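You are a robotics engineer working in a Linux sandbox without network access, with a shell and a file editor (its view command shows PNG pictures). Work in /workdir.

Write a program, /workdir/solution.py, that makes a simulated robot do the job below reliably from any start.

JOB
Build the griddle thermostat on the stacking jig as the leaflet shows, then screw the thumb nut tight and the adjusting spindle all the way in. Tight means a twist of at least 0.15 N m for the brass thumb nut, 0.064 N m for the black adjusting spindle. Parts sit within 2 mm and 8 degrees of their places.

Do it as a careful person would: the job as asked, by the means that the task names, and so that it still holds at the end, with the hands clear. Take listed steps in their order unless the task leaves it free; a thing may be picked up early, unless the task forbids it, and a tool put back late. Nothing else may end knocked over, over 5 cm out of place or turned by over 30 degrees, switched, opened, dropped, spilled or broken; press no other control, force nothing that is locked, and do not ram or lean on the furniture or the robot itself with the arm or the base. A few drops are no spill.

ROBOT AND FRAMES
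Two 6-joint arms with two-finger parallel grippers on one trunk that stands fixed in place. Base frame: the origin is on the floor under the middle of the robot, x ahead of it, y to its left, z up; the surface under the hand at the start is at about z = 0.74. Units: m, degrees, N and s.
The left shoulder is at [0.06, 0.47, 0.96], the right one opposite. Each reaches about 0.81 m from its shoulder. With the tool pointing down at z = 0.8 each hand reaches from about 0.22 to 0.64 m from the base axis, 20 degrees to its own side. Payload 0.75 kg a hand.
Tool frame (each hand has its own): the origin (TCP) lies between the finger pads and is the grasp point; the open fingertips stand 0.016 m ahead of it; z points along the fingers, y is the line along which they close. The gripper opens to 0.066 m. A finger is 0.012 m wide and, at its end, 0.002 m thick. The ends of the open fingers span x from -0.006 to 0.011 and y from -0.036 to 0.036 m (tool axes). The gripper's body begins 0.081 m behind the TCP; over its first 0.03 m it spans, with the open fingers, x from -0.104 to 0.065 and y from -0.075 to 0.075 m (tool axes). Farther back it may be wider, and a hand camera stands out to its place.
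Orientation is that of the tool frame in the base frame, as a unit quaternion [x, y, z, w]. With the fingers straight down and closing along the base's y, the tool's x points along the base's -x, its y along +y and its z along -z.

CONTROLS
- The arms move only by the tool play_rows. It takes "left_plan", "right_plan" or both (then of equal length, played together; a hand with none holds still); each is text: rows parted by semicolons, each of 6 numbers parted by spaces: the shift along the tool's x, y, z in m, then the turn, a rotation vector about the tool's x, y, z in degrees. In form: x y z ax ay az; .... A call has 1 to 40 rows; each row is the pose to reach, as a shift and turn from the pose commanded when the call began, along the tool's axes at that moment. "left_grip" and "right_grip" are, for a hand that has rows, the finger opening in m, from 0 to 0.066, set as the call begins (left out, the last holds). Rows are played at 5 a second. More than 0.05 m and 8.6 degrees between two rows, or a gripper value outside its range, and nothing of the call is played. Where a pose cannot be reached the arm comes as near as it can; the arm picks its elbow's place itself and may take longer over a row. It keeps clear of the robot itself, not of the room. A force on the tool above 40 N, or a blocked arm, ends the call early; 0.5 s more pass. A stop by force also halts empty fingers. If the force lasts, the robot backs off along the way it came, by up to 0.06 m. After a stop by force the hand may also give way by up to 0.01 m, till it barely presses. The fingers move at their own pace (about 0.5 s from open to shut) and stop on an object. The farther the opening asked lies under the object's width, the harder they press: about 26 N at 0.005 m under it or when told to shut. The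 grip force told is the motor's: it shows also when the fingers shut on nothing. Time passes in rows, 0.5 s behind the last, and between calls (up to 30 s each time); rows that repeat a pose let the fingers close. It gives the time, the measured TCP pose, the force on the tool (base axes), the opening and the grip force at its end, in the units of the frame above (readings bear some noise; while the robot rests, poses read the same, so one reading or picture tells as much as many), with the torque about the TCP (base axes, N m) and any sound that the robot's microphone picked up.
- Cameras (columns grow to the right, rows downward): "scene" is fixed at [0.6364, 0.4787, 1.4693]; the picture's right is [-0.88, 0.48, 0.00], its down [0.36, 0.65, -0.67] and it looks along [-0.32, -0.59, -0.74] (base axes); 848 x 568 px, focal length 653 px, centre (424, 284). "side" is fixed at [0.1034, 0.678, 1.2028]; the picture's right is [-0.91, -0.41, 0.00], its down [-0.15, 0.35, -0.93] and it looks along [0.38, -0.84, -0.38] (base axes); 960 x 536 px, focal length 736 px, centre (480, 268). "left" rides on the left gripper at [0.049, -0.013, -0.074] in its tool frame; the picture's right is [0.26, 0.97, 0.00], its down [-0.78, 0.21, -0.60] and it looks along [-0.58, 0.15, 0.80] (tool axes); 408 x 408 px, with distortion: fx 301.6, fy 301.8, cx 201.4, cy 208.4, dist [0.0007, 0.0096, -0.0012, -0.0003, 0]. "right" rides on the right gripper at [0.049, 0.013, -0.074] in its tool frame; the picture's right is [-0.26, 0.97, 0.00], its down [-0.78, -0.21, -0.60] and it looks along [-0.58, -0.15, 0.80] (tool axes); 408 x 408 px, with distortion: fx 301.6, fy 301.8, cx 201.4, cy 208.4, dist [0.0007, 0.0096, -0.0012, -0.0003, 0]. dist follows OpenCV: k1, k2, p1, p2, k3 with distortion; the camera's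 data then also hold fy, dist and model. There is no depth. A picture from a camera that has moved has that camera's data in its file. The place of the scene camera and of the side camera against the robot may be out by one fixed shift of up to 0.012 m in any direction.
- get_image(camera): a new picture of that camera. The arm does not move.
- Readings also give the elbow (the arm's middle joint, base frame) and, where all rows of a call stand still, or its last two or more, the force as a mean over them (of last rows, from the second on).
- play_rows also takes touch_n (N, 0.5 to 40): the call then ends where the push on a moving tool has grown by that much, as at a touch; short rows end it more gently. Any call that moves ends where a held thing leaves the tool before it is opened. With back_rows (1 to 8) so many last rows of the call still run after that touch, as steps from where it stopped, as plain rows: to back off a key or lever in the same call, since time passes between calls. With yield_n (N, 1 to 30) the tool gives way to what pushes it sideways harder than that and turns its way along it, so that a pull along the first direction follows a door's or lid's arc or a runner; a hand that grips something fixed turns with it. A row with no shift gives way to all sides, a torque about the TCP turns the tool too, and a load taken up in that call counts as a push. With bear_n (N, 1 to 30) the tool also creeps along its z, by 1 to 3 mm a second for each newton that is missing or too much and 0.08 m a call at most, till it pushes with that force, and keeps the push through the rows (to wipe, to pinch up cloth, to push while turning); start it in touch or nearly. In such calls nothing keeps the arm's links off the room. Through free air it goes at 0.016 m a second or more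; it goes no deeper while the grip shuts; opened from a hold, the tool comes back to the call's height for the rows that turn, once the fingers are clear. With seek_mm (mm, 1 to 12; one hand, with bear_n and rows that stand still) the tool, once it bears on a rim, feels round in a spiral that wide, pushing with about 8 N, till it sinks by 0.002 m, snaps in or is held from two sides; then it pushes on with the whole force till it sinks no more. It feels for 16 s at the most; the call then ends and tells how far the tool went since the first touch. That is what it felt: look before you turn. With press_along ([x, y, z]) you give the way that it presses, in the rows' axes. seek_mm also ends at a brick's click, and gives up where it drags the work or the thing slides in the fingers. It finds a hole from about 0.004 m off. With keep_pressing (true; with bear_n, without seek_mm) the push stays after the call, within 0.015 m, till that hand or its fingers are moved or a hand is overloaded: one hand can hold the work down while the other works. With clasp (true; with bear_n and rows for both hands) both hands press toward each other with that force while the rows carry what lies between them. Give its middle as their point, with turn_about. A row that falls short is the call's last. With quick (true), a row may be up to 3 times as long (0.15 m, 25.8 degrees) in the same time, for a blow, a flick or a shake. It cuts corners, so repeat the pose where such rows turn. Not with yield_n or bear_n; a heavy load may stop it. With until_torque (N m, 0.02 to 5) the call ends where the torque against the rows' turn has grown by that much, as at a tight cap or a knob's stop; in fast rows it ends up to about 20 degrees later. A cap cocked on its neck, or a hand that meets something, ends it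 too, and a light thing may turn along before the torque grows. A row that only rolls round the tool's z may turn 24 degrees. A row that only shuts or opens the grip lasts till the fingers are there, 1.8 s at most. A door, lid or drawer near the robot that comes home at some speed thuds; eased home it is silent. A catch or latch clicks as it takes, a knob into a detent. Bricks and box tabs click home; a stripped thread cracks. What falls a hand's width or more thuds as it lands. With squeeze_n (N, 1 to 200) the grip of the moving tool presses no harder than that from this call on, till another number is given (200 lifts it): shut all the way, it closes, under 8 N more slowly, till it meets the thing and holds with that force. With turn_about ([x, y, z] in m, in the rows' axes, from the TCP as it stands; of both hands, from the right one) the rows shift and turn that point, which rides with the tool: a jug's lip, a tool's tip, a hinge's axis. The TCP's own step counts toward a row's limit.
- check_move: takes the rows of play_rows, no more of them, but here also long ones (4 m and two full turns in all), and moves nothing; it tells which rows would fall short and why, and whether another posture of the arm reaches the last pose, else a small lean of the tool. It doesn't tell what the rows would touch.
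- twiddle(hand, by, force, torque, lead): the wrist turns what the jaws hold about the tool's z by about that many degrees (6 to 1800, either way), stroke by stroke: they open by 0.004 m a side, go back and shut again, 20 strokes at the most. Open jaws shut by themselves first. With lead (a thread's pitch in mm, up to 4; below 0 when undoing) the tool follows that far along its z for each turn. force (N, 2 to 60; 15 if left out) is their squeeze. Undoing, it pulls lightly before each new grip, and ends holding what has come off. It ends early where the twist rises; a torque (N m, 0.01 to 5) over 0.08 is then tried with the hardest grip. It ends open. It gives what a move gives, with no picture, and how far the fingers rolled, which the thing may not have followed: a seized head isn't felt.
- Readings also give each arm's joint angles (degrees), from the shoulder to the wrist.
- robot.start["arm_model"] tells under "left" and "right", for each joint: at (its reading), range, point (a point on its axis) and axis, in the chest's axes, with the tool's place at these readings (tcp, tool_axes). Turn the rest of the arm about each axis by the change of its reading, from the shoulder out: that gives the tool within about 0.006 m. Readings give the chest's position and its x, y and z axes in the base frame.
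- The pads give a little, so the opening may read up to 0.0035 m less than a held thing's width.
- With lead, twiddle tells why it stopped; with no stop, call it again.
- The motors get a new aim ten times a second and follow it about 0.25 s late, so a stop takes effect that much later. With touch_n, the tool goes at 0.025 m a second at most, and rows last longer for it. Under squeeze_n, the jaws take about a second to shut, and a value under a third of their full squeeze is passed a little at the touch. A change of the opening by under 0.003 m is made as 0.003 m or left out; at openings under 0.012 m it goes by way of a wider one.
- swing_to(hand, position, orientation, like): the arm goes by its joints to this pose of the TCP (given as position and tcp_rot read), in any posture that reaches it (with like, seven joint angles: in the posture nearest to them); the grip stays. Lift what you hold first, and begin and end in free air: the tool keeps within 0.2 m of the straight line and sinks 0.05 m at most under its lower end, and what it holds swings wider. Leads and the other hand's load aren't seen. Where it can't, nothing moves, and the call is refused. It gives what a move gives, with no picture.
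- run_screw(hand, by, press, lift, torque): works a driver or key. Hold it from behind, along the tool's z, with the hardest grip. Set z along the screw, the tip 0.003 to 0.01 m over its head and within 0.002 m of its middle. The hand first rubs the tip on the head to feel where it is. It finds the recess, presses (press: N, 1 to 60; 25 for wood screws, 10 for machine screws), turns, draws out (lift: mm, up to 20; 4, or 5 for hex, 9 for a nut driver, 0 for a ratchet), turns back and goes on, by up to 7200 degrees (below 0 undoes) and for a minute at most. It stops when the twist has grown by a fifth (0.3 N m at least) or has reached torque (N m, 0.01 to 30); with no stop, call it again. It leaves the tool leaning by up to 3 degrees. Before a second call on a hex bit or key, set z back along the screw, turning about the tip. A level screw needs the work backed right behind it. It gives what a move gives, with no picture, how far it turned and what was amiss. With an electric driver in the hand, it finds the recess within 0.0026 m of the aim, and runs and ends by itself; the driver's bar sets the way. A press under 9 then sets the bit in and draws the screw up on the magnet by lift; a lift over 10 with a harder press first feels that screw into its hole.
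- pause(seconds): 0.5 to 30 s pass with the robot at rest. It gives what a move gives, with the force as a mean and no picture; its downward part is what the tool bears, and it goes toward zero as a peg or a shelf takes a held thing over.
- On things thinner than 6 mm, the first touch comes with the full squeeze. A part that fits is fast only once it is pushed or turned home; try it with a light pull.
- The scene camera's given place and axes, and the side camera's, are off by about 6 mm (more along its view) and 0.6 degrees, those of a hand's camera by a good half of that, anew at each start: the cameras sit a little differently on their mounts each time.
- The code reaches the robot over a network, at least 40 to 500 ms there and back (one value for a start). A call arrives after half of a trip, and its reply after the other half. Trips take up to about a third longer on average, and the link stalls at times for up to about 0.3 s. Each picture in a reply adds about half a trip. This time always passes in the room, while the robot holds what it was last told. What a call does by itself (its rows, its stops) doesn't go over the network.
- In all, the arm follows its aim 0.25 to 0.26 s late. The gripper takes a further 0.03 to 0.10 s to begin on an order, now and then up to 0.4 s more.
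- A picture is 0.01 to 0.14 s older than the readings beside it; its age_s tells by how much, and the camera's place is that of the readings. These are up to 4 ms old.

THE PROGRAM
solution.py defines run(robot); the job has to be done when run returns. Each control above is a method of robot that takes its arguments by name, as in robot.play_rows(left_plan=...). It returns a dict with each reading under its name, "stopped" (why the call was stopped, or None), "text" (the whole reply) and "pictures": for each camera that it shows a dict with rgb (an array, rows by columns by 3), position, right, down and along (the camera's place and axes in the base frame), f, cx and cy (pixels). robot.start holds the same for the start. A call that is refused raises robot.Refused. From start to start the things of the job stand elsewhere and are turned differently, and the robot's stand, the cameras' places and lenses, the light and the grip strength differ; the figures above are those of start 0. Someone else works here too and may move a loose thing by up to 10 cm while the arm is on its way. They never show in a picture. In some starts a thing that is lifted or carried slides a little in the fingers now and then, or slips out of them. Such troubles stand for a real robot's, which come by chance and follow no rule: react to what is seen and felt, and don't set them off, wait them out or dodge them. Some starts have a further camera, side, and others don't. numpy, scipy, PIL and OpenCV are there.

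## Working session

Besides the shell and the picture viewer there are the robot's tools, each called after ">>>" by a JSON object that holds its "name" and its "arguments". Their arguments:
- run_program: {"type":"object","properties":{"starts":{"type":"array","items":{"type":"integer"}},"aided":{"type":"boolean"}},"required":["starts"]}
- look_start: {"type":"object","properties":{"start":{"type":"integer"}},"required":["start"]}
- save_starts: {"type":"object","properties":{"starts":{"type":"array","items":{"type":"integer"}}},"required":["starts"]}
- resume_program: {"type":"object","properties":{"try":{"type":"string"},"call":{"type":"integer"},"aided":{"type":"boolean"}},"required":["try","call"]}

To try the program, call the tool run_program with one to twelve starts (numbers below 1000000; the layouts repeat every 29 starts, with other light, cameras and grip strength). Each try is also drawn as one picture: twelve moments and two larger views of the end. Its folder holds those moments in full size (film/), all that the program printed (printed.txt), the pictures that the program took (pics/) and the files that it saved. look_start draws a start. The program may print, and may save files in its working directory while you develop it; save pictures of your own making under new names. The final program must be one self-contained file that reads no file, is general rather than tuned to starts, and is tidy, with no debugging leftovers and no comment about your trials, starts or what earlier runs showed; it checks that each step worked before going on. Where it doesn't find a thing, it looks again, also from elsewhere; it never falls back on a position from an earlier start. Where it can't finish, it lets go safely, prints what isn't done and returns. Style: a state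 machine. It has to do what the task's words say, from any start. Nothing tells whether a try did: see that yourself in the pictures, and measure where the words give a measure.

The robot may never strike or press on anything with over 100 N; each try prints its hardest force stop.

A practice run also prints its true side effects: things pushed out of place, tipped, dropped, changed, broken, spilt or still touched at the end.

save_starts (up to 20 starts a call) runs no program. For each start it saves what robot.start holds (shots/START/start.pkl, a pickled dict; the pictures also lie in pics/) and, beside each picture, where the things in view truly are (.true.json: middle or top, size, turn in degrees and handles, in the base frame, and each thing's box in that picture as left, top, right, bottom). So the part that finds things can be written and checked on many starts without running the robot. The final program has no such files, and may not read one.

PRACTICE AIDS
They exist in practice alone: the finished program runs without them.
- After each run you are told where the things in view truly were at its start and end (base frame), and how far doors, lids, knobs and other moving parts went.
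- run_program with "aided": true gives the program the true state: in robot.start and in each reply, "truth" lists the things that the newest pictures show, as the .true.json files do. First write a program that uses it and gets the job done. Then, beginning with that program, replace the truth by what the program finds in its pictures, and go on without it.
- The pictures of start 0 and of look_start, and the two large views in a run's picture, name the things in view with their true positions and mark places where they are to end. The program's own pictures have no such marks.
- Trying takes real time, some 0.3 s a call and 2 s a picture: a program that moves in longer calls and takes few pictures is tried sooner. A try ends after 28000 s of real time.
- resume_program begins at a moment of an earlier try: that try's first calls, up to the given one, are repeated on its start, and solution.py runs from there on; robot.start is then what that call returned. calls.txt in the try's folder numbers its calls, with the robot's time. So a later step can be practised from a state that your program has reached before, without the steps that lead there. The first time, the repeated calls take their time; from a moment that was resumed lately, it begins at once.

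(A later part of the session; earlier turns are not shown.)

View /workdir/v/a.png

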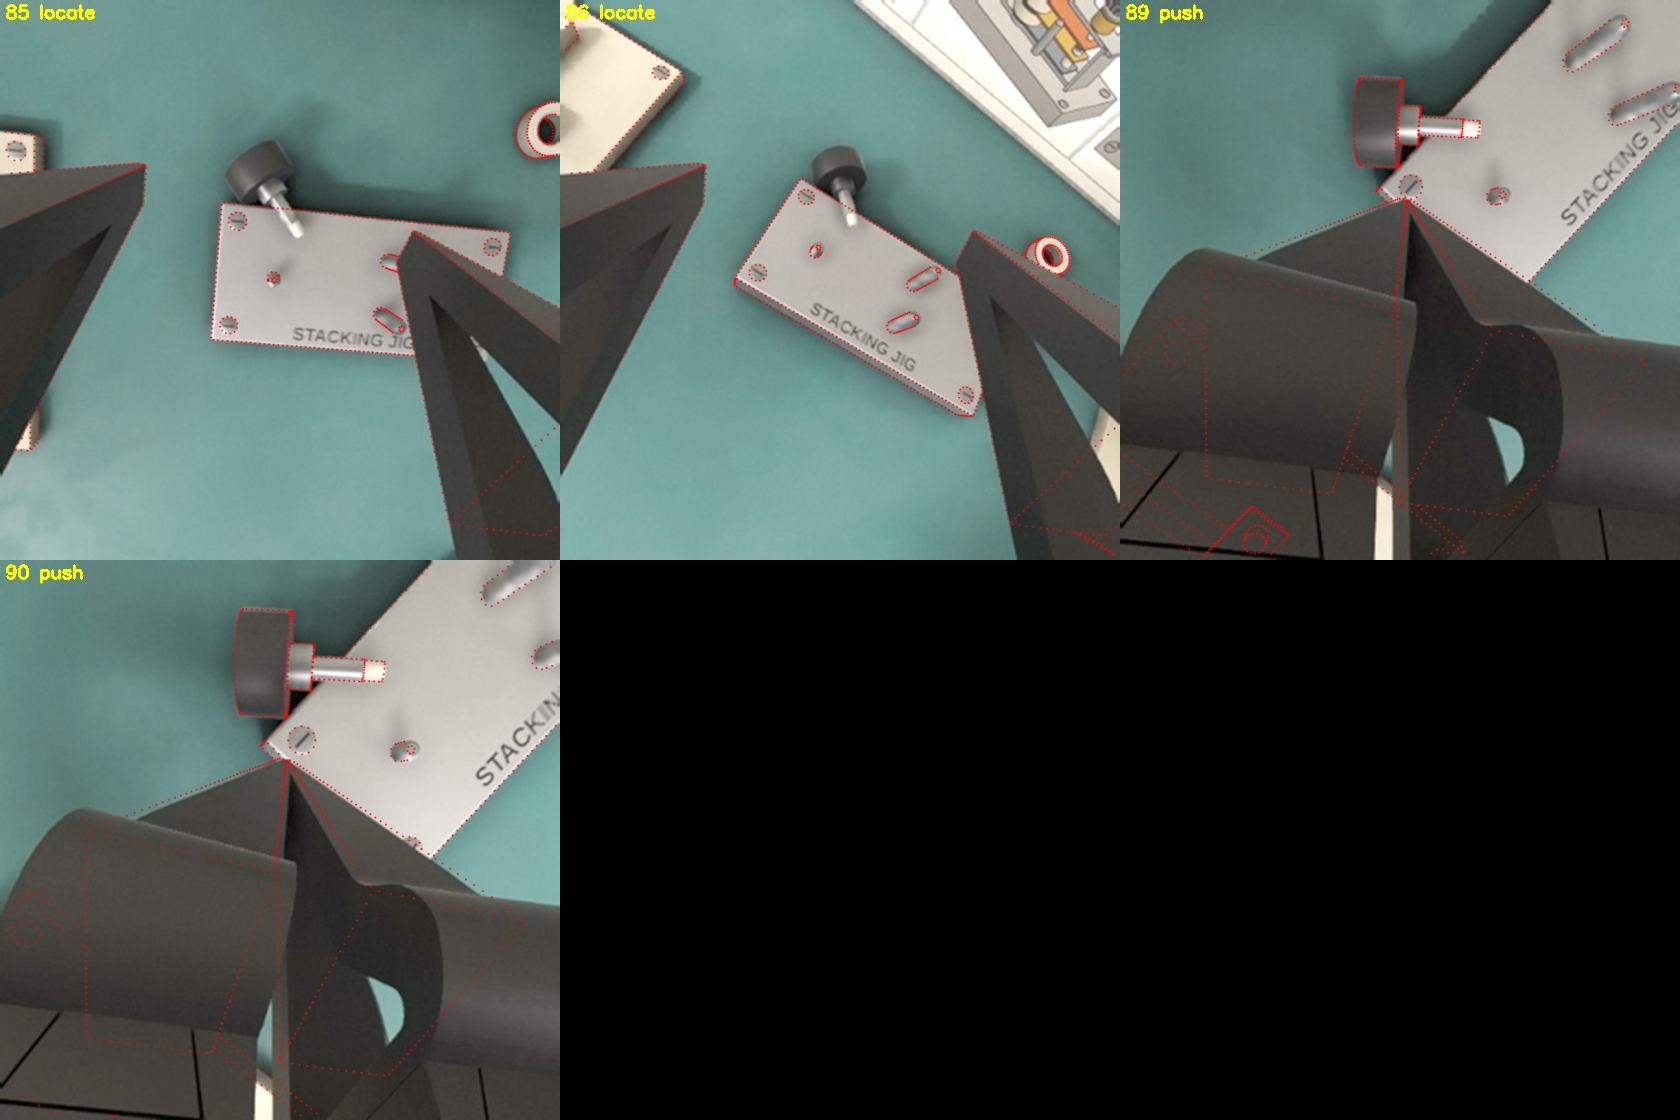

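```bash
cd /workdir && for s in 90 93 101 110; do echo "## $s"; grep -E "STROKE|^CHECK (nut|spindle)|== screw|== recover|^stroke|^judge" runs/028_start$s/log.txt | sed -e "s/'//g" | cut -c1-210 | awk '{a[NR]=$0} /CHECK/&&NR>3&&a[NR-1]~/STROKE/{for(i=NR-3;i<=NR;i++)print a[i]} /recover|^judge|^stroke/{print}' ; done
```

```text
## 90
   STROKE n771 turns 6.35 h 32.77 gently 0 F[10.4 9.4 -2.6] Mz 0.135 grip 25.4 op 22.1 [{centre: [0.492, -0.059, 0.792], yaw: -2.0, tilt: 0}]
   STROKE n774 turns 6.47 h 32.94 gently 1 F[11.4 8.7 -2.9] Mz 0.141 grip 25.6 op 22.1 [{centre: [0.492, -0.059, 0.792], yaw: -4.0, tilt: 0}]
   STROKE n778 turns 6.58 h 33.11 gently 1 F[9.3 8.1 -2.4] Mz 0.075 grip 25.7 op 22.4 [{centre: [0.492, -0.059, 0.792], yaw: -6.0, tilt: 0}]
CHECK nut [-0.0 0.1 -5.9 -1.6 -0.5 -0.1] accept [{centre: [0.492, -0.059, 0.792], yaw: -6.0, tilt: 0}]
   STROKE n909 turns 6.66 h 25.28 gently 1 F[9.3 6.9 -0.7] Mz 0.200 grip 11.6 op 25.2 [{centre: [0.491, -0.102, 0.795], yaw: 48.0, tilt: 0}]
   STROKE n912 turns 6.77 h 25.33 gently 1 F[9.1 7.3 -1.9] Mz 0.251 grip 11.4 op 25.0 [{centre: [0.491, -0.102, 0.795], yaw: 48.0, tilt: 0}]
   STROKE n916 turns 6.89 h 25.36 gently 1 F[8.9 6.5 -1.7] Mz 0.191 grip 10.9 op 25.2 [{centre: [0.491, -0.102, 0.795], yaw: 48.0, tilt: 0}]
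CHECK spindle [-1.0 -0.7 -6.7 -1.4 -1.2 -0.5] accept [{centre: [0.491, -0.102, 0.795], yaw: 48.0, tilt: 0}]
## 93
   STROKE n609 turns 6.45 h 32.92 gently 1 F[10.4 7.8 -1.7] Mz 0.316 grip 29.0 op 22.8 [{centre: [0.492, -0.059, 0.792], yaw: 157.0, tilt: 0}]
   STROKE n612 turns 6.56 h 32.84 gently 1 F[5.3 4.5 -3.3] Mz 0.294 grip 28.9 op 22.8 [{centre: [0.492, -0.059, 0.792], yaw: 156.0, tilt: 0}]
   STROKE n616 turns 6.67 h 32.96 gently 1 F[10.1 8.2 -2.8] Mz 0.334 grip 29.0 op 22.6 [{centre: [0.492, -0.059, 0.792], yaw: 154.0, tilt: 0}]
CHECK nut [0.2 0.1 -6.1 -1.2 0.4 1.4] accept [{centre: [0.492, -0.059, 0.792], yaw: 154.0, tilt: 0}]
judge: the spindle does not show
== recover n694 t1526 cpu73 spindle spindle
   STROKE n769 turns 6.00 h 25.42 gently 1 F[4.3 3.4 -2.3] Mz 0.167 grip 10.6 op 24.5 [{centre: [0.491, -0.103, 0.795], yaw: 143.0, tilt: 0}]
   STROKE n772 turns 6.12 h 25.43 gently 1 F[6.3 5.1 -2.4] Mz 0.245 grip 10.1 op 24.5 [{centre: [0.491, -0.103, 0.795], yaw: 143.0, tilt: 0}]
   STROKE n776 turns 6.23 h 25.42 gently 1 F[7.7 5.6 -1.4] Mz 0.214 grip 9.6 op 24.5 [{centre: [0.491, -0.103, 0.795], yaw: 143.0, tilt: 0}]
CHECK spindle [-1.7 -1.1 -6.5 -1.2 -0.9 -0.5] accept [{centre: [0.491, -0.103, 0.795], yaw: 143.0, tilt: 0}]
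## 101
== recover n575 t1166 cpu68 nut nut
   STROKE n737 turns 7.00 h 32.52 gently 1 F[7.8 5.7 -3.7] Mz 0.061 grip 24.4 op 22.3 [{centre: [0.492, -0.009, 0.792], yaw: 65.0, tilt: 0}]
   STROKE n740 turns 7.12 h 32.51 gently 1 F[7.6 7.1 -3.9] Mz 0.038 grip 24.7 op 22.3 [{centre: [0.492, -0.009, 0.792], yaw: 65.0, tilt: 0}]
   STROKE n744 turns 7.23 h 32.52 gently 1 F[8.4 6.1 -3.4] Mz 0.085 grip 25.5 op 22.3 [{centre: [0.492, -0.009, 0.792], yaw: 65.0, tilt: 0}]
CHECK nut [-0.2 0.2 -6.1 -0.7 0.0 0.1] accept [{centre: [0.492, -0.009, 0.792], yaw: 65.0, tilt: 0}]
   STROKE n866 turns 6.80 h 25.15 gently 1 F[10.3 8.0 -1.5] Mz 0.102 grip 10.4 op 25.1 [{centre: [0.49, -0.053, 0.795], yaw: 65.0, tilt: 0}]
   STROKE n869 turns 6.92 h 25.16 gently 1 F[3.0 2.3 -2.3] Mz 0.104 grip 10.4 op 25.1 [{centre: [0.49, -0.053, 0.795], yaw: 65.0, tilt: 0}]
   STROKE n873 turns 7.03 h 25.18 gently 1 F[10.2 7.9 -2.0] Mz 0.077 grip 10.6 op 25.1 [{centre: [0.49, -0.053, 0.795], yaw: 65.0, tilt: 0}]
CHECK spindle [-0.6 -0.5 -6.5 -1.0 -0.4 0.6] accept [{centre: [0.49, -0.053, 0.795], yaw: 65.0, tilt: 0}]
## 110
== recover n202 t437 cpu49 bimetal bimetal
   STROKE n964 turns 6.60 h 32.99 gently 1 F[-8.7 -9.3 2.9] Mz 0.202 grip 25.6 op 22.8 [{centre: [0.592, -0.009, 0.792], yaw: 50.0, tilt: 0}]
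   STROKE n967 turns 6.71 h 32.95 gently 1 F[-7.8 -8.3 3.5] Mz 0.214 grip 26.0 op 22.8 [{centre: [0.592, -0.009, 0.792], yaw: 49.0, tilt: 0}]
   STROKE n971 turns 6.82 h 32.94 gently 1 F[-7.2 -7.6 3.6] Mz 0.178 grip 25.5 op 22.8 [{centre: [0.592, -0.009, 0.792], yaw: 48.0, tilt: 0}]
CHECK nut [-0.3 -0.0 -5.9 -0.6 0.3 0.2] accept [{centre: [0.592, -0.009, 0.792], yaw: 48.0, tilt: 0}]
   STROKE n1123 turns 6.55 h 24.59 gently 1 F[5.1 3.2 -3.9] Mz 0.084 grip 10.0 op 24.4 [{centre: [0.59, -0.053, 0.795], yaw: 80.0, tilt: 0}]
   STROKE n1126 turns 6.67 h 24.56 gently 1 F[8.8 5.4 -2.5] Mz 0.161 grip 9.9 op 24.4 [{centre: [0.59, -0.053, 0.795], yaw: 80.0, tilt: 0}]
   STROKE n1130 turns 6.78 h 24.61 gently 1 F[7.8 6.0 -4.3] Mz 0.107 grip 9.5 op 24.4 [{centre: [0.59, -0.053, 0.795], yaw: 80.0, tilt: 0}]
CHECK spindle [-1.4 -1.3 -6.6 -1.3 -0.1 0.7] accept [{centre: [0.59, -0.053, 0.795], yaw: 80.0, tilt: 0}]
```

```bash
cd /workdir && cat > dev/strokes.py <<'E'
import sys,re,glob
for d in sys.argv[1:]:
    rows={'nut':[],'spindle':[]};k='nut'
    for l in open(d+'/log.txt'):
        if l.startswith('== screw'):k=l.split()[-1]
        m=re.search(r'STROKE n\d+ turns (\S+) h (\S+) gently (\d).*Mz (\S+) grip (\S+)',l)
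        if m:
            y=re.search(r"'yaw': (\S+),",l);rows[k].append([float(x) for x in m.groups()]+[float(y.group(1)) if y else 0])
    for k,r in rows.items():
        out=[]
        for a,b in zip(r,r[1:]):out.append('%d/%d%s:%d'%((a[5]-b[5]+20)%360-20,(b[0]-a[0])*360,'g'*int(b[2]),b[3]*100))
        print(d[-8:],k,len(r),'grip %.0f'%r[-1][4] if r else '',' '.join(out[-15:]))
E
python3 dev/strokes.py runs/028_start{90,93,101,102,106,107,108,110}
```

```text
_start90 nut 20 grip 26 144/143:9 144/143:6 144/144:6 143/143:2 144/143:8 145/144:2 143/143:7 144/144:9 143/143:11 145/144:14 41/43:20 32/39:32 7/43:13 2/43g:14 2/39g:7
_start90 spindle 25 grip 11 143/140:6 142/140:5 144/140:2 141/140:12 141/143:6 42/68g:-2 1/43:27 -1/0g:-4 1/39:22 -2/7g:1 2/39g:23 0/39g:18 0/43g:20 0/39g:25 0/43g:19
_start93 nut 22 grip 29 143/140:11 144/140:13 143/143:10 145/140:10 143/140:13 145/140:8 144/140:11 143/143:14 41/39g:17 40/39:24 22/43:26 2/39:15 2/43g:31 1/39g:29 2/39g:33
_start93 spindle 21 grip 10 144/143:4 144/144:4 144/143:7 145/143:0 144/144:4 143/143:7 144/144:8 143/143:21 4/10g:7 1/43:17 0/7g:5 0/39g:23 0/43g:16 0/43g:24 0/39g:21
start101 nut 30 grip 26 126/125:24 42/43:18 39/39:16 36/43:17 36/43:18 33/39g:24 22/43g:28 8/43g:37 5/39g:26 2/43g:25 1/43g:21 1/39g:11 1/43g:6 0/43g:3 0/39g:8
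start101 spindle 25 grip 11 144/144:10 143/143:9 144/144:10 145/143:5 143/144:19 16/17g:-5 0/43:11 0/39:12 0/17g:-4 0/43:16 0/43g:11 0/39g:13 0/43g:10 0/43g:10 0/39g:7
start102 nut 24 grip 26 143/143:12 144/140:12 143/140:6 144/140:8 144/140:8 144/143:11 41/39:16 40/39:21 21/43:21 2/39:22 2/43g:23 2/39g:28 2/39:27 2/43g:30 2/39g:31
start102 spindle 25 grip 11 140/140:10 140/140:8 139/140:7 137/140:9 142/143:10 52/50g:-1 0/43:10 0/10g:-4 1/39:12 -1/14g:2 0/39g:11 1/39g:9 -1/43g:13 0/39g:7 1/43g:10
start106 nut 28 grip 27 131/129:16 122/129:17 131/126:17 32/43:10 36/39:14 35/43:17 35/39:22 33/39g:28 12/43:14 1/39:10 1/43g:16 1/39g:10 1/39g:20 1/43g:18 1/39g:23
start106 spindle 23 grip 10 143/140:6 145/143:11 142/140:6 144/140:8 144/140:4 144/140:4 144/143:16 12/39:-1 0/39:8 0/43:7 0/39:6 0/43g:6 0/39g:2 0/39g:12 0/43g:6
start107 nut 22 grip 24 143/140:6 142/140:3 141/143:7 141/140:4 142/140:8 141/140:5 140/140:9 134/140:10 41/43:10 37/39g:16 32/43g:27 5/39:16 2/43g:15 1/39g:6 1/39g:3
start107 spindle 23 grip 11 147/143:7 145/143:6 147/144:4 146/143:5 146/144:0 145/143:0 127/133g:0 1/39g:16 0/43g:12 0/43:10 -3/3g:-1 3/43:14 -2/0g:2 2/43g:13 0/39g:12
start108 nut 24 grip 26 125/126:14 130/129:16 128/129:14 132/129:12 128/129:16 129/129:18 129/126:17 36/43:15 95/104g:10 29/39g:28 5/43g:26 5/39g:29 9/43g:28 1/39g:15 1/39g:7
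start108 spindle 23 grip 11 138/136:11 135/136:5 138/140:6 140/136:4 139/136:2 139/140:4 137/136:6 93/100g:1 1/43:22 -1/0g:-1 1/43g:20 0/39g:17 0/43g:20 0/43g:16 0/39g:13
start110 nut 47 grip 26 38/39:8 55/57:11 59/57:11 48/53:12 40/43:9 40/39:10 40/39:6 39/39:13 37/39:16 34/39:22 14/39g:13 2/39g:12 2/39g:20 1/39g:21 1/39g:17
start110 spindle 33 grip 10 90/90:10 89/90:16 91/90:15 89/90:2 42/43:0 40/39:5 39/43:7 40/43:2 24/39:10 0/43:15 0/43:18 0/39g:17 0/43g:8 0/43g:16 0/39g:10
```

```bash
cd /workdir && cat > dev/story.sh <<'E'
#!/bin/bash
# story.sh RUN_start kind [nth] : compact story of one step
grep -vE "^    (look|glide)|STROKE|presence|finds" /workdir/runs/$1/log.txt | awk -v k="$2" '/^==/{f=($6==k)} f' | sed -e 's/ cpu[0-9]*//' -e "s/\[{.*//" | cut -c1-${3:-135} | awk '/^    dip/{printf "%s%s%s%s%s; ", $2,$4,$5" ",$6" ",$7; d=1; next} /^== (choose|locate|plan|route|accept|check)/{next} {if(d)print ""; d=0; print}'
E
chmod +x dev/story.sh; dev/story.sh 028_start90 ring | tail -22; echo; dev/story.sh 028_start107 copper; echo; dev/story.sh 028_start110 bimetal; echo;  dev/story.sh 028_start102 bimetal
```

```text
CHECK ring [-0.0 0.1 0.3 -1.4 -0.8 -0.0] accept 
   find 1 in 2 : ring [634.0 -32.3 744.0] y5 t0 0.2s
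   carry goal right score -12.1 tip [0.0 0.0 4.0] z [ 0.71  0.   -0.71] w22 to [492.3 -59.8 776.0] y90
== pick n421 t884 ring ring
   carry goal right score -2.4 tip [-0.9 0.1 5.1] z [ 0.75 -0.   -0.66] w22 to [492.3 -59.8 776.0] y0
== thread n432 t910 ring ring
False5[-0.1 0.3 -1.4]; False5[-0.8 0.4 -1.0]; False5[-0.3 0.7 -1.5]; False5[-0.7 0.5 -1.5]; False5[-0.1 -0.1 -1.3]; False5[-0.8 1.1 -1.0]; False5[0.1 0.2 -1.6]; False5[0.3 -0.8 -1.2]; False5[-0.7 0.4 -1.4]; 
== back_off n511 t1042 ring ring
   carry goal right score -2.1 tip [-3.0 0.4 5.8] z [ 0.76 -0.01 -0.65] w22 to [492.4 -59.7 776.0] y0
== thread n512 t1044 ring ring
False5[-0.6 0.5 -1.2]; False5[-0.4 -0.3 -1.4]; False2[-0.3 0.3 -1.4]; False5[0.4 -0.9 -1.5]; False2[0.4 -0.5 -1.3]; False6[-0.6 0.1 -1.6]; False5[0.4 0.2 -1.2]; False5[0.8 -1.2 -1.3]; False1[0.1 -0.1 -1.4]; 
== back_off n581 t1154 ring ring
   carry table right score -2.0 tip [-3.3 0.5 5.8] z [ 0.76 -0.01 -0.65] w22 to [430.0 -0.0 740.0] y0
== lay_down n582 t1157 ring ring
   find 1 in 2 : ring [425.9 0.8 744.0] y4 t0 0.2s
   carry goal right score 0.3 tip [0.0 0.0 3.2] z [-0.14  0.   -0.99] w22 to [492.4 -59.7 776.0] y-90
== pick n596 t1190 ring ring
   carry goal right score 0.1 tip [-0.5 0.0 2.6] z [-0.16 -0.   -0.99] w22 to [492.4 -59.7 776.0] y-90
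== thread n607 t1210 ring ring
True1[-0.5 -0.8 -3.5]; 
== lower n618 t1228 ring ring
CHECK ring [0.4 0.3 0.1 -1.0 -0.3 -0.2] accept 

   find 1 in 2 : copper [296.6 -62.2 745.9] y-68 t3 0.6s
   carry goal right score -1.3 tip [14.0 0.0 -1.4] z [-0.14  0.   -0.99] w16 to [484.9 -106.1 776.9] y-89
== pick n386 t771 copper copper
   carry goal right score -0.6 tip [13.9 -0.1 -1.3] z [-0.14 -0.01 -0.99] w16 to [484.9 -106.1 776.9] y-89
== thread n397 t791 copper copper
False5[1.6 0.4 1.1]; False1[0.5 0.3 0.7]; False1[0.0 0.1 0.6]; False1[0.2 0.7 0.3]; False4[1.1 0.3 0.6]; False5[0.9 0.0 0.8]; False4[0.7 0.1 0.9]; False5[0.9 -0.0 0.6]; False5[0.2 -0.6 0.8]; 
== back_off n462 t882 copper copper
   carry goal right score -0.6 tip [14.0 -0.2 -1.4] z [-0.13 -0.01 -0.99] w16 to [484.8 -106.1 776.9] y-89
== thread n463 t884 copper copper
False5[1.0 0.1 0.6]; False5[1.3 1.2 0.9]; False5[-0.0 0.2 0.3]; False5[0.9 0.5 0.5]; False5[0.2 0.3 0.5]; False4[1.0 0.3 0.7]; False2[1.2 1.3 0.7]; False1[0.6 0.5 0.3]; False0[0.5 0.5 0.3]; 
== back_off n528 t973 copper copper
   carry table right score 0.4 tip [14.0 -0.1 -1.3] z [-0.11 -0.01 -0.99] w16 to [378.2 -120.0 741.5] y0
== lay_down n529 t975 copper copper
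   find 1 in 2 : copper [390.5 -120.2 746.0] y0 t4 0.7s
   carry goal right score -0.8 tip [14.0 0.0 -2.3] z [-0.14  0.   -0.99] w16 to [484.8 -106.1 776.9] y-89
== pick n543 t1002 copper copper
   carry goal right score -0.8 tip [13.7 -0.1 -2.4] z [-0.14 -0.   -0.99] w16 to [484.8 -106.1 776.9] y-89
== thread n555 t1022 copper copper
False5[0.5 0.6 0.5]; True1[-1.0 -0.3 -5.5]; 
== lower n574 t1049 copper copper
CHECK copper [0.2 0.6 0.6 -0.4 -2.3 0.1] accept 

   find 1 in 2 : bimetal [529.1 177.5 762.1] y-90 t0 0.6s
   carry table left score -1.9 tip [27.0 0.0 -0.9] z [ 0.42 -0.   -0.91] w16 to [528.9 210.6 757.4] y-90
== pick n134 t309 bimetal bimetal
   carry table left score -0.5 tip [26.9 -0.1 -0.7] z [ 0.42  0.   -0.91] w16 to [528.9 210.6 757.3] y-90
== lay_down n145 t341 bimetal bimetal
   find 1 in 2 : bimetal [528.7 189.9 761.9] y-90 t0 0.6s
   carry goal left score -11.8 tip [3.6 1.7 1.0] z [ 0.74  0.35 -0.57] w20 to [591.1 -8.7 760.6] y-90
== pick n160 t369 bimetal bimetal
   carry goal left score -5.3 tip [4.6 2.2 0.6] z [ 0.73  0.34 -0.59] w20 to [591.1 -8.7 760.5] y-90
== thread n172 t392 bimetal bimetal
False5[-0.1 0.0 -0.0]; True6[-0.8 1.2 -5.7]; 
== lower n196 t428 bimetal bimetal
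lower: the bimetal is not in the hand as it should be
== recover n202 t437 bimetal bimetal
== back_off n203 t437 bimetal bimetal
   carry table left score -1.0 tip [-1.9 -1.6 3.9] z [ 0.37  0.13 -0.92] w20 to [528.9 210.6 757.3] y-90
== lay_down n204 t441 bimetal bimetal
   find 1 in 2 : bimetal [527.7 193.0 761.7] y-85 t17 0.6s
   carry goal left score -9.8 tip [3.6 1.7 1.0] z [ 0.74  0.35 -0.57] w20 to [591.1 -8.7 760.5] y-90
== pick n218 t470 bimetal bimetal
   carry goal left score -4.8 tip [2.7 1.3 -0.0] z [ 0.74  0.34 -0.58] w20 to [591.1 -8.7 760.5] y-90
== thread n229 t490 bimetal bimetal
True6[-0.5 1.5 -6.8]; 
== lower n245 t514 bimetal bimetal
CHECK bimetal [-0.4 -0.3 0.8 0.4 -1.4 0.1] accept 

   find 1 in 2 : bimetal [433.0 124.1 761.5] y-90 t0 0.6s
   carry goal left score -10.8 tip [2.2 1.0 0.9] z [ 0.45  0.21 -0.87] w20 to [493.9 -62.2 760.5] y-90
== pick n131 t335 bimetal bimetal
pick: the bimetal is not in the hand as it should be
== recover n143 t372 bimetal bimetal
   find 1 in 2 : bimetal [446.8 87.3 758.6] y-111 t11 0.6s
   carry table left score -0.8 tip [27.0 0.0 -1.8] z [ 0.24 -0.   -0.97] w16 to [432.7 157.2 756.9] y-90
== pick n151 t388 bimetal bimetal
   carry table left score -0.1 tip [26.7 -0.1 -1.2] z [ 0.24  0.01 -0.97] w16 to [432.7 157.2 756.9] y-90
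== lay_down n163 t418 bimetal bimetal
   find 1 in 2 : bimetal [433.9 136.8 761.5] y-90 t0 0.6s
   carry goal left score -6.1 tip [2.7 0.6 -0.2] z [ 0.56  0.13 -0.82] w20 to [493.9 -62.2 760.5] y-90
== pick n178 t453 bimetal bimetal
   carry goal left score -2.5 tip [2.7 0.6 0.4] z [ 0.55  0.11 -0.82] w20 to [493.9 -62.2 760.5] y-90
== thread n189 t477 bimetal bimetal
True6[-2.1 1.9 -6.5]; 
== lower n205 t507 bimetal bimetal
CHECK bimetal [0.1 0.3 0.1 -0.1 -1.3 -0.0] accept 
```

```bash
cd /workdir && sed -n 1,94p src/h_search.py && sed -n 1,217p src/e_belief.py | sed -n 1,130p
```

```text
# ---------------------------------------------------------------- finding things in pictures

# For each stuff, set against the table's own: log red/green, log blue/green, log brightness; then their spreads.
TONES = np.array([[[0.36, 0.0, 0.25], [0.1, 0.035, 0.5]], [[0.56, -0.7, 0], [0.14, 0.24, 0.5]],
                  [[0.88, -0.44, 0], [0.15, 0.13, 0.45]], [[0.42, -0.035, 0.65], [0.06, 0.035, 0.35]],
                  [[0.7, -0.18, -0.2], [0.12, 0.07, 0.45]], [[0.37, 0.01, -0.8], [0.1, 0.045, 0.4]],
                  [[0.455, -0.1, 0.4], [0.06, 0.035, 0.6]], [[0.36, 0.06, 0.05], [0.08, 0.04, 0.45]],
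                  [[0, -0.005, -0.2], [0.08, 0.05, 0.8]]], np.float32)
CELL = 0.004
CELLS = np.stack(np.meshgrid(np.arange(0.19, 0.76, CELL), np.arange(-0.6, 0.6, CELL), TABLE_Z), -1)[:, :, 0]


class Sight:
    """A view, and how far each pixel speaks for each stuff rather than for what is known to be there."""

    def __init__(self, view, bodies):
        self.view = view
        rgb = cv2.GaussianBlur(view.rgb.astype(np.float32), (0, 0), 0.7)
        log = np.log(rgb + 6)
        tone = np.dstack([log[..., 0] - log[..., 1], log[..., 2] - log[..., 1], np.log(rgb.mean(2) + 6)])
        teal = (tone[..., 0] < -0.25) & (np.abs(tone[..., 1]) < 0.2) & (tone[..., 2] > 3.8)
        tone -= np.median(tone[teal], 0) if teal.mean() > 0.02 else np.float32([-0.43, -0.01, 4.7])
        like = np.array([np.exp(-0.5 * np.square((tone - mean) / spread) @ np.ones(3, np.float32))
                         for mean, spread in TONES])
        behind = np.full((view.h, view.w), TABLE, np.uint8)
        for shape, T, thing in sorted(bodies, key=lambda body: body[1][2, 3]):
            if thing and thing.ground:
                self.paint(behind, shape, T)
        there = np.take_along_axis(like, behind[None].astype(int), 0)
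        odds = 100 * (like[:TABLE] - there - 0.015) / (like[:TABLE] + there + 0.06)
        odds[STEEL] = np.where(behind == CREAM, np.maximum(odds[STEEL], odds[STEEL] / 2), odds[STEEL])
        self.odds = np.pad(odds.astype(np.int8), ((0, 0), (1, 1), (1, 1)))
        self.clear = np.pad(np.ones_like(behind), 1)
        for shape, T, thing in bodies:
            if not (thing and thing.ground):
                self.block(shape, T)

    def narrow(self):
        """Discounts patches of one stuff that are wider than any part."""
        width = int(0.045 * self.view.f / (self.view.T[2, 3] - TABLE_Z)) | 1
        for odds in self.odds:
            odds[:] = np.maximum(odds - 1.5 * np.maximum(cv2.blur(odds.astype(np.float32), (width, width)), 0), -100)
        self.odds *= self.clear.view(np.int8)

    def paint(self, image, shape, T, value=None, rim=0, pad=0):
        """Fills in the shape with a value, or else with its stuffs."""
        for solid in shape.solids:
            P = apply(T, solid.rim if shape.step < 0.01 else shape.P)
            P = P[(P - self.view.T[:3, 3]) @ self.view.T[:3, 2] > 0.01]
            if len(P):
                outline = cv2.convexHull(((self.view.project(P) + pad) * 8).astype(np.int32))
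                cv2.fillConvexPoly(image, outline, solid.stuff if value is None else value, shift=3)
                if rim:
                    cv2.polylines(image, [outline], True, value, rim, shift=3)

    def block(self, shape, T):
        """Marks the pixels that a known thing takes."""
        self.paint(self.clear, shape, T, 0, 2 if shape.step < 0.01 else 12, 1)
        self.odds *= self.clear.view(np.int8)

    def pixels(self, P):
        u, v = np.moveaxis(self.view.project(P) + 1.5, -1, 0)
        return np.clip(v, 0, self.view.h + 1).astype(int), np.clip(u, 0, self.view.w + 1).astype(int)


def footprint(things):
    """Marks the table's cells that lie under these things."""
    marks = np.zeros(CELLS.shape[:2], np.uint8)
    for thing in things:
        for solid in thing.shape.solids:
            cells = (apply(thing.T, solid.rim) - CELLS[0, 0])[:, :2] / CELL
            cv2.fillConvexPoly(marks, cv2.convexHull((cells * 8).astype(np.int32)), 1, shift=3)
    return marks


def smoothed(marks, width):
    return cv2.blur(marks.astype(np.float32), (int(width / CELL) | 1,) * 2)


def unexplained(sights, things):
    """How much each cell asks for a closer look: most where something small and unknown lies, less if unseen."""
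    raised = footprint([t for t in things if t.kind in FIXTURES])
    P = CELLS + UP * (0.003 + 0.012 * raised[..., None])
    bare, seen = np.zeros((2,) + raised.shape, bool)
    for sight in sights:
        at = sight.pixels(P)
        bare |= sight.odds.max(0)[at] < -35
        seen |= sight.clear[at] > 0
    taken = smoothed(footprint([t for t in things if t.kind not in FIXTURES]), 0.012) > 0
    odd, unseen = seen & ~bare & ~taken, ~seen & ~taken
    small = smoothed(odd, 0.012) * np.maximum(1 - 4 * smoothed(odd, 0.12), 0) * (1 - 0.5 * raised)
    return np.maximum(small, 0.3 * smoothed(unseen, 0.03))


# ---------------------------------------------------------------- what is believed of arms and things

def spread_of(shift, turn):
    """Six standard deviations from mm and degrees, each given as one number or as three."""
    return np.r_[np.broadcast_to(shift, 3) * MM, np.broadcast_to(turn, 3) * DEG]


def lever(arm):
    """Carries a nudge over to a point that lies this far from its centre."""
    A = np.eye(6)
    A[:3, 3:] = -skew(arm)
    return A


def both(R):
    return np.kron(np.eye(2), R)


class Thing:
    """A part or fixture. Its pose is kept in the base frame, or in the tool frame while it is held."""

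    def __init__(self, kind, T):
        self.kind, self.shape = kind, SHAPES[kind]
        self.own, self.holder, self.at, self.fixed = T, None, None, kind not in GRIPS

    @property
    def T(self):
        return self.holder.tool @ self.own if self.holder else self.own

    @property
    def ground(self):
        """Whether loose parts may lie on it."""
        return self.fixed and self.kind != 'leaflet'

    def state(self):
        return self.own

    def set(self, state, d):
        self.own = nudged(state, d)


class Belief:
    """One Gaussian over the errors of both arms and the poses of all things, fed with pictures."""

    SLOTS = 18
    TRACE_NOISE = np.diag(spread_of(0.08, 0.12) ** 2)

    def __init__(self, arms):
        self.arms, self.things = arms, []
        self.P = np.eye(len(arms) * 24 + self.SLOTS * 6)
        self.first = np.ones(len(self.P))
        for k, arm in enumerate(arms):
            arm.at = np.arange(24) + 24 * k
            self.reset(arm.at, arm.DOUBT)
            arm.belief = self

    def reset(self, at, sigma):
        self.P[at], self.P[:, at] = 0, 0
        self.P[at, at] = self.first[at] = sigma ** 2

    def soften(self):
        """Forgets most of what the pictures told, so that they can be fitted once more."""
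        self.P = np.linalg.inv(0.1 * np.linalg.inv(self.P) + np.diag(0.9 / self.first))

    def add(self, thing, sigma):
        used = {t.at[0] for t in self.things}
        thing.at = np.arange(6) + next(k for k in range(48, len(self.P), 6) if k not in used)
        self.things.append(thing)
        self.reset(thing.at, sigma)
        return thing

    def drop(self, thing):
        self.things.remove(thing)
        self.reset(thing.at, np.ones(6))

    def put(self, thing, T, sigma, holder=None, on=None):
        """Sets a thing's pose anew: held in a hand, resting on another thing, or alone."""
        thing.own, thing.holder = T, holder
        self.reset(thing.at, sigma)
        if on is not None:
            A = lever(T[:3, 3] - on.T[:3, 3])
            self.P[thing.at] += A @ self.P[on.at]
            self.P[:, thing.at] += self.P[:, on.at] @ A.T

    def loosen(self, thing, sigma):
        self.P[thing.at, thing.at] += sigma ** 2

    def fade(self, at, keep, sigma):
        self.P[at] *= keep
        self.P[:, at] *= keep
        self.P[at, at] += (1 - keep ** 2) * sigma ** 2

    def effect(self, thing, holder, point):
        """How the unknowns nudge a thing, or the hand that holds it, about a point."""
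        A = np.zeros((6, len(self.P)))
        if holder:
            A[:, holder.at] = holder.effect(point)
        if thing:
            A[:, thing.at] = lever(point - thing.T[:3, 3]) @ both(holder.tool[:3, :3] if holder else np.eye(3))
        return A

    def bodies(self):
        """All that may show in a picture: shape, pose, thing and holder."""
        found = [(t.shape, t.T, t, t.holder) for t in self.things]
        for arm in self.arms:
            for side, shapes in FINGERS.items():
                found += [(s, arm.finger_pose(side), None, arm) for s in shapes]
        return found

    def traces(self, view, arm):
        bodies = self.bodies()
        eye = view.T[:3, 3]
        near = [k for k, (shape, T, _, _) in enumerate(bodies)
                if unit(apply(T, shape.centre) - eye) @ view.T[:3, 2]
                > np.cos(0.8 + np.arcsin(min(1, shape.reach / norm(apply(T, shape.centre) - eye))))]
        found = []
        for k in near:
            shape, T, thing, holder = bodies[k]
            if norm(T[:3, 3] - eye) > 0.45 or shape.step > 0.01:
                continue
            trace = Trace(view, shape, T, [bodies[j][:2] for j in near if j != k])
            if thing is None:
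                trace.weight = 1.0 * ((trace.own[:, 2] > -0.022) & (norm(trace.own_out) > 0))
            if np.count_nonzero(trace.weight > 0.5) >= 6:
                trace.body, trace.thing, trace.centre = k, thing, trace.P.mean(0)
                trace.A = self.effect(thing, holder, trace.centre) - arm.camera_effect(trace.centre, len(self.P))
                found.append(trace)
        return found

    def align(self, view, arm, thing, T):
```

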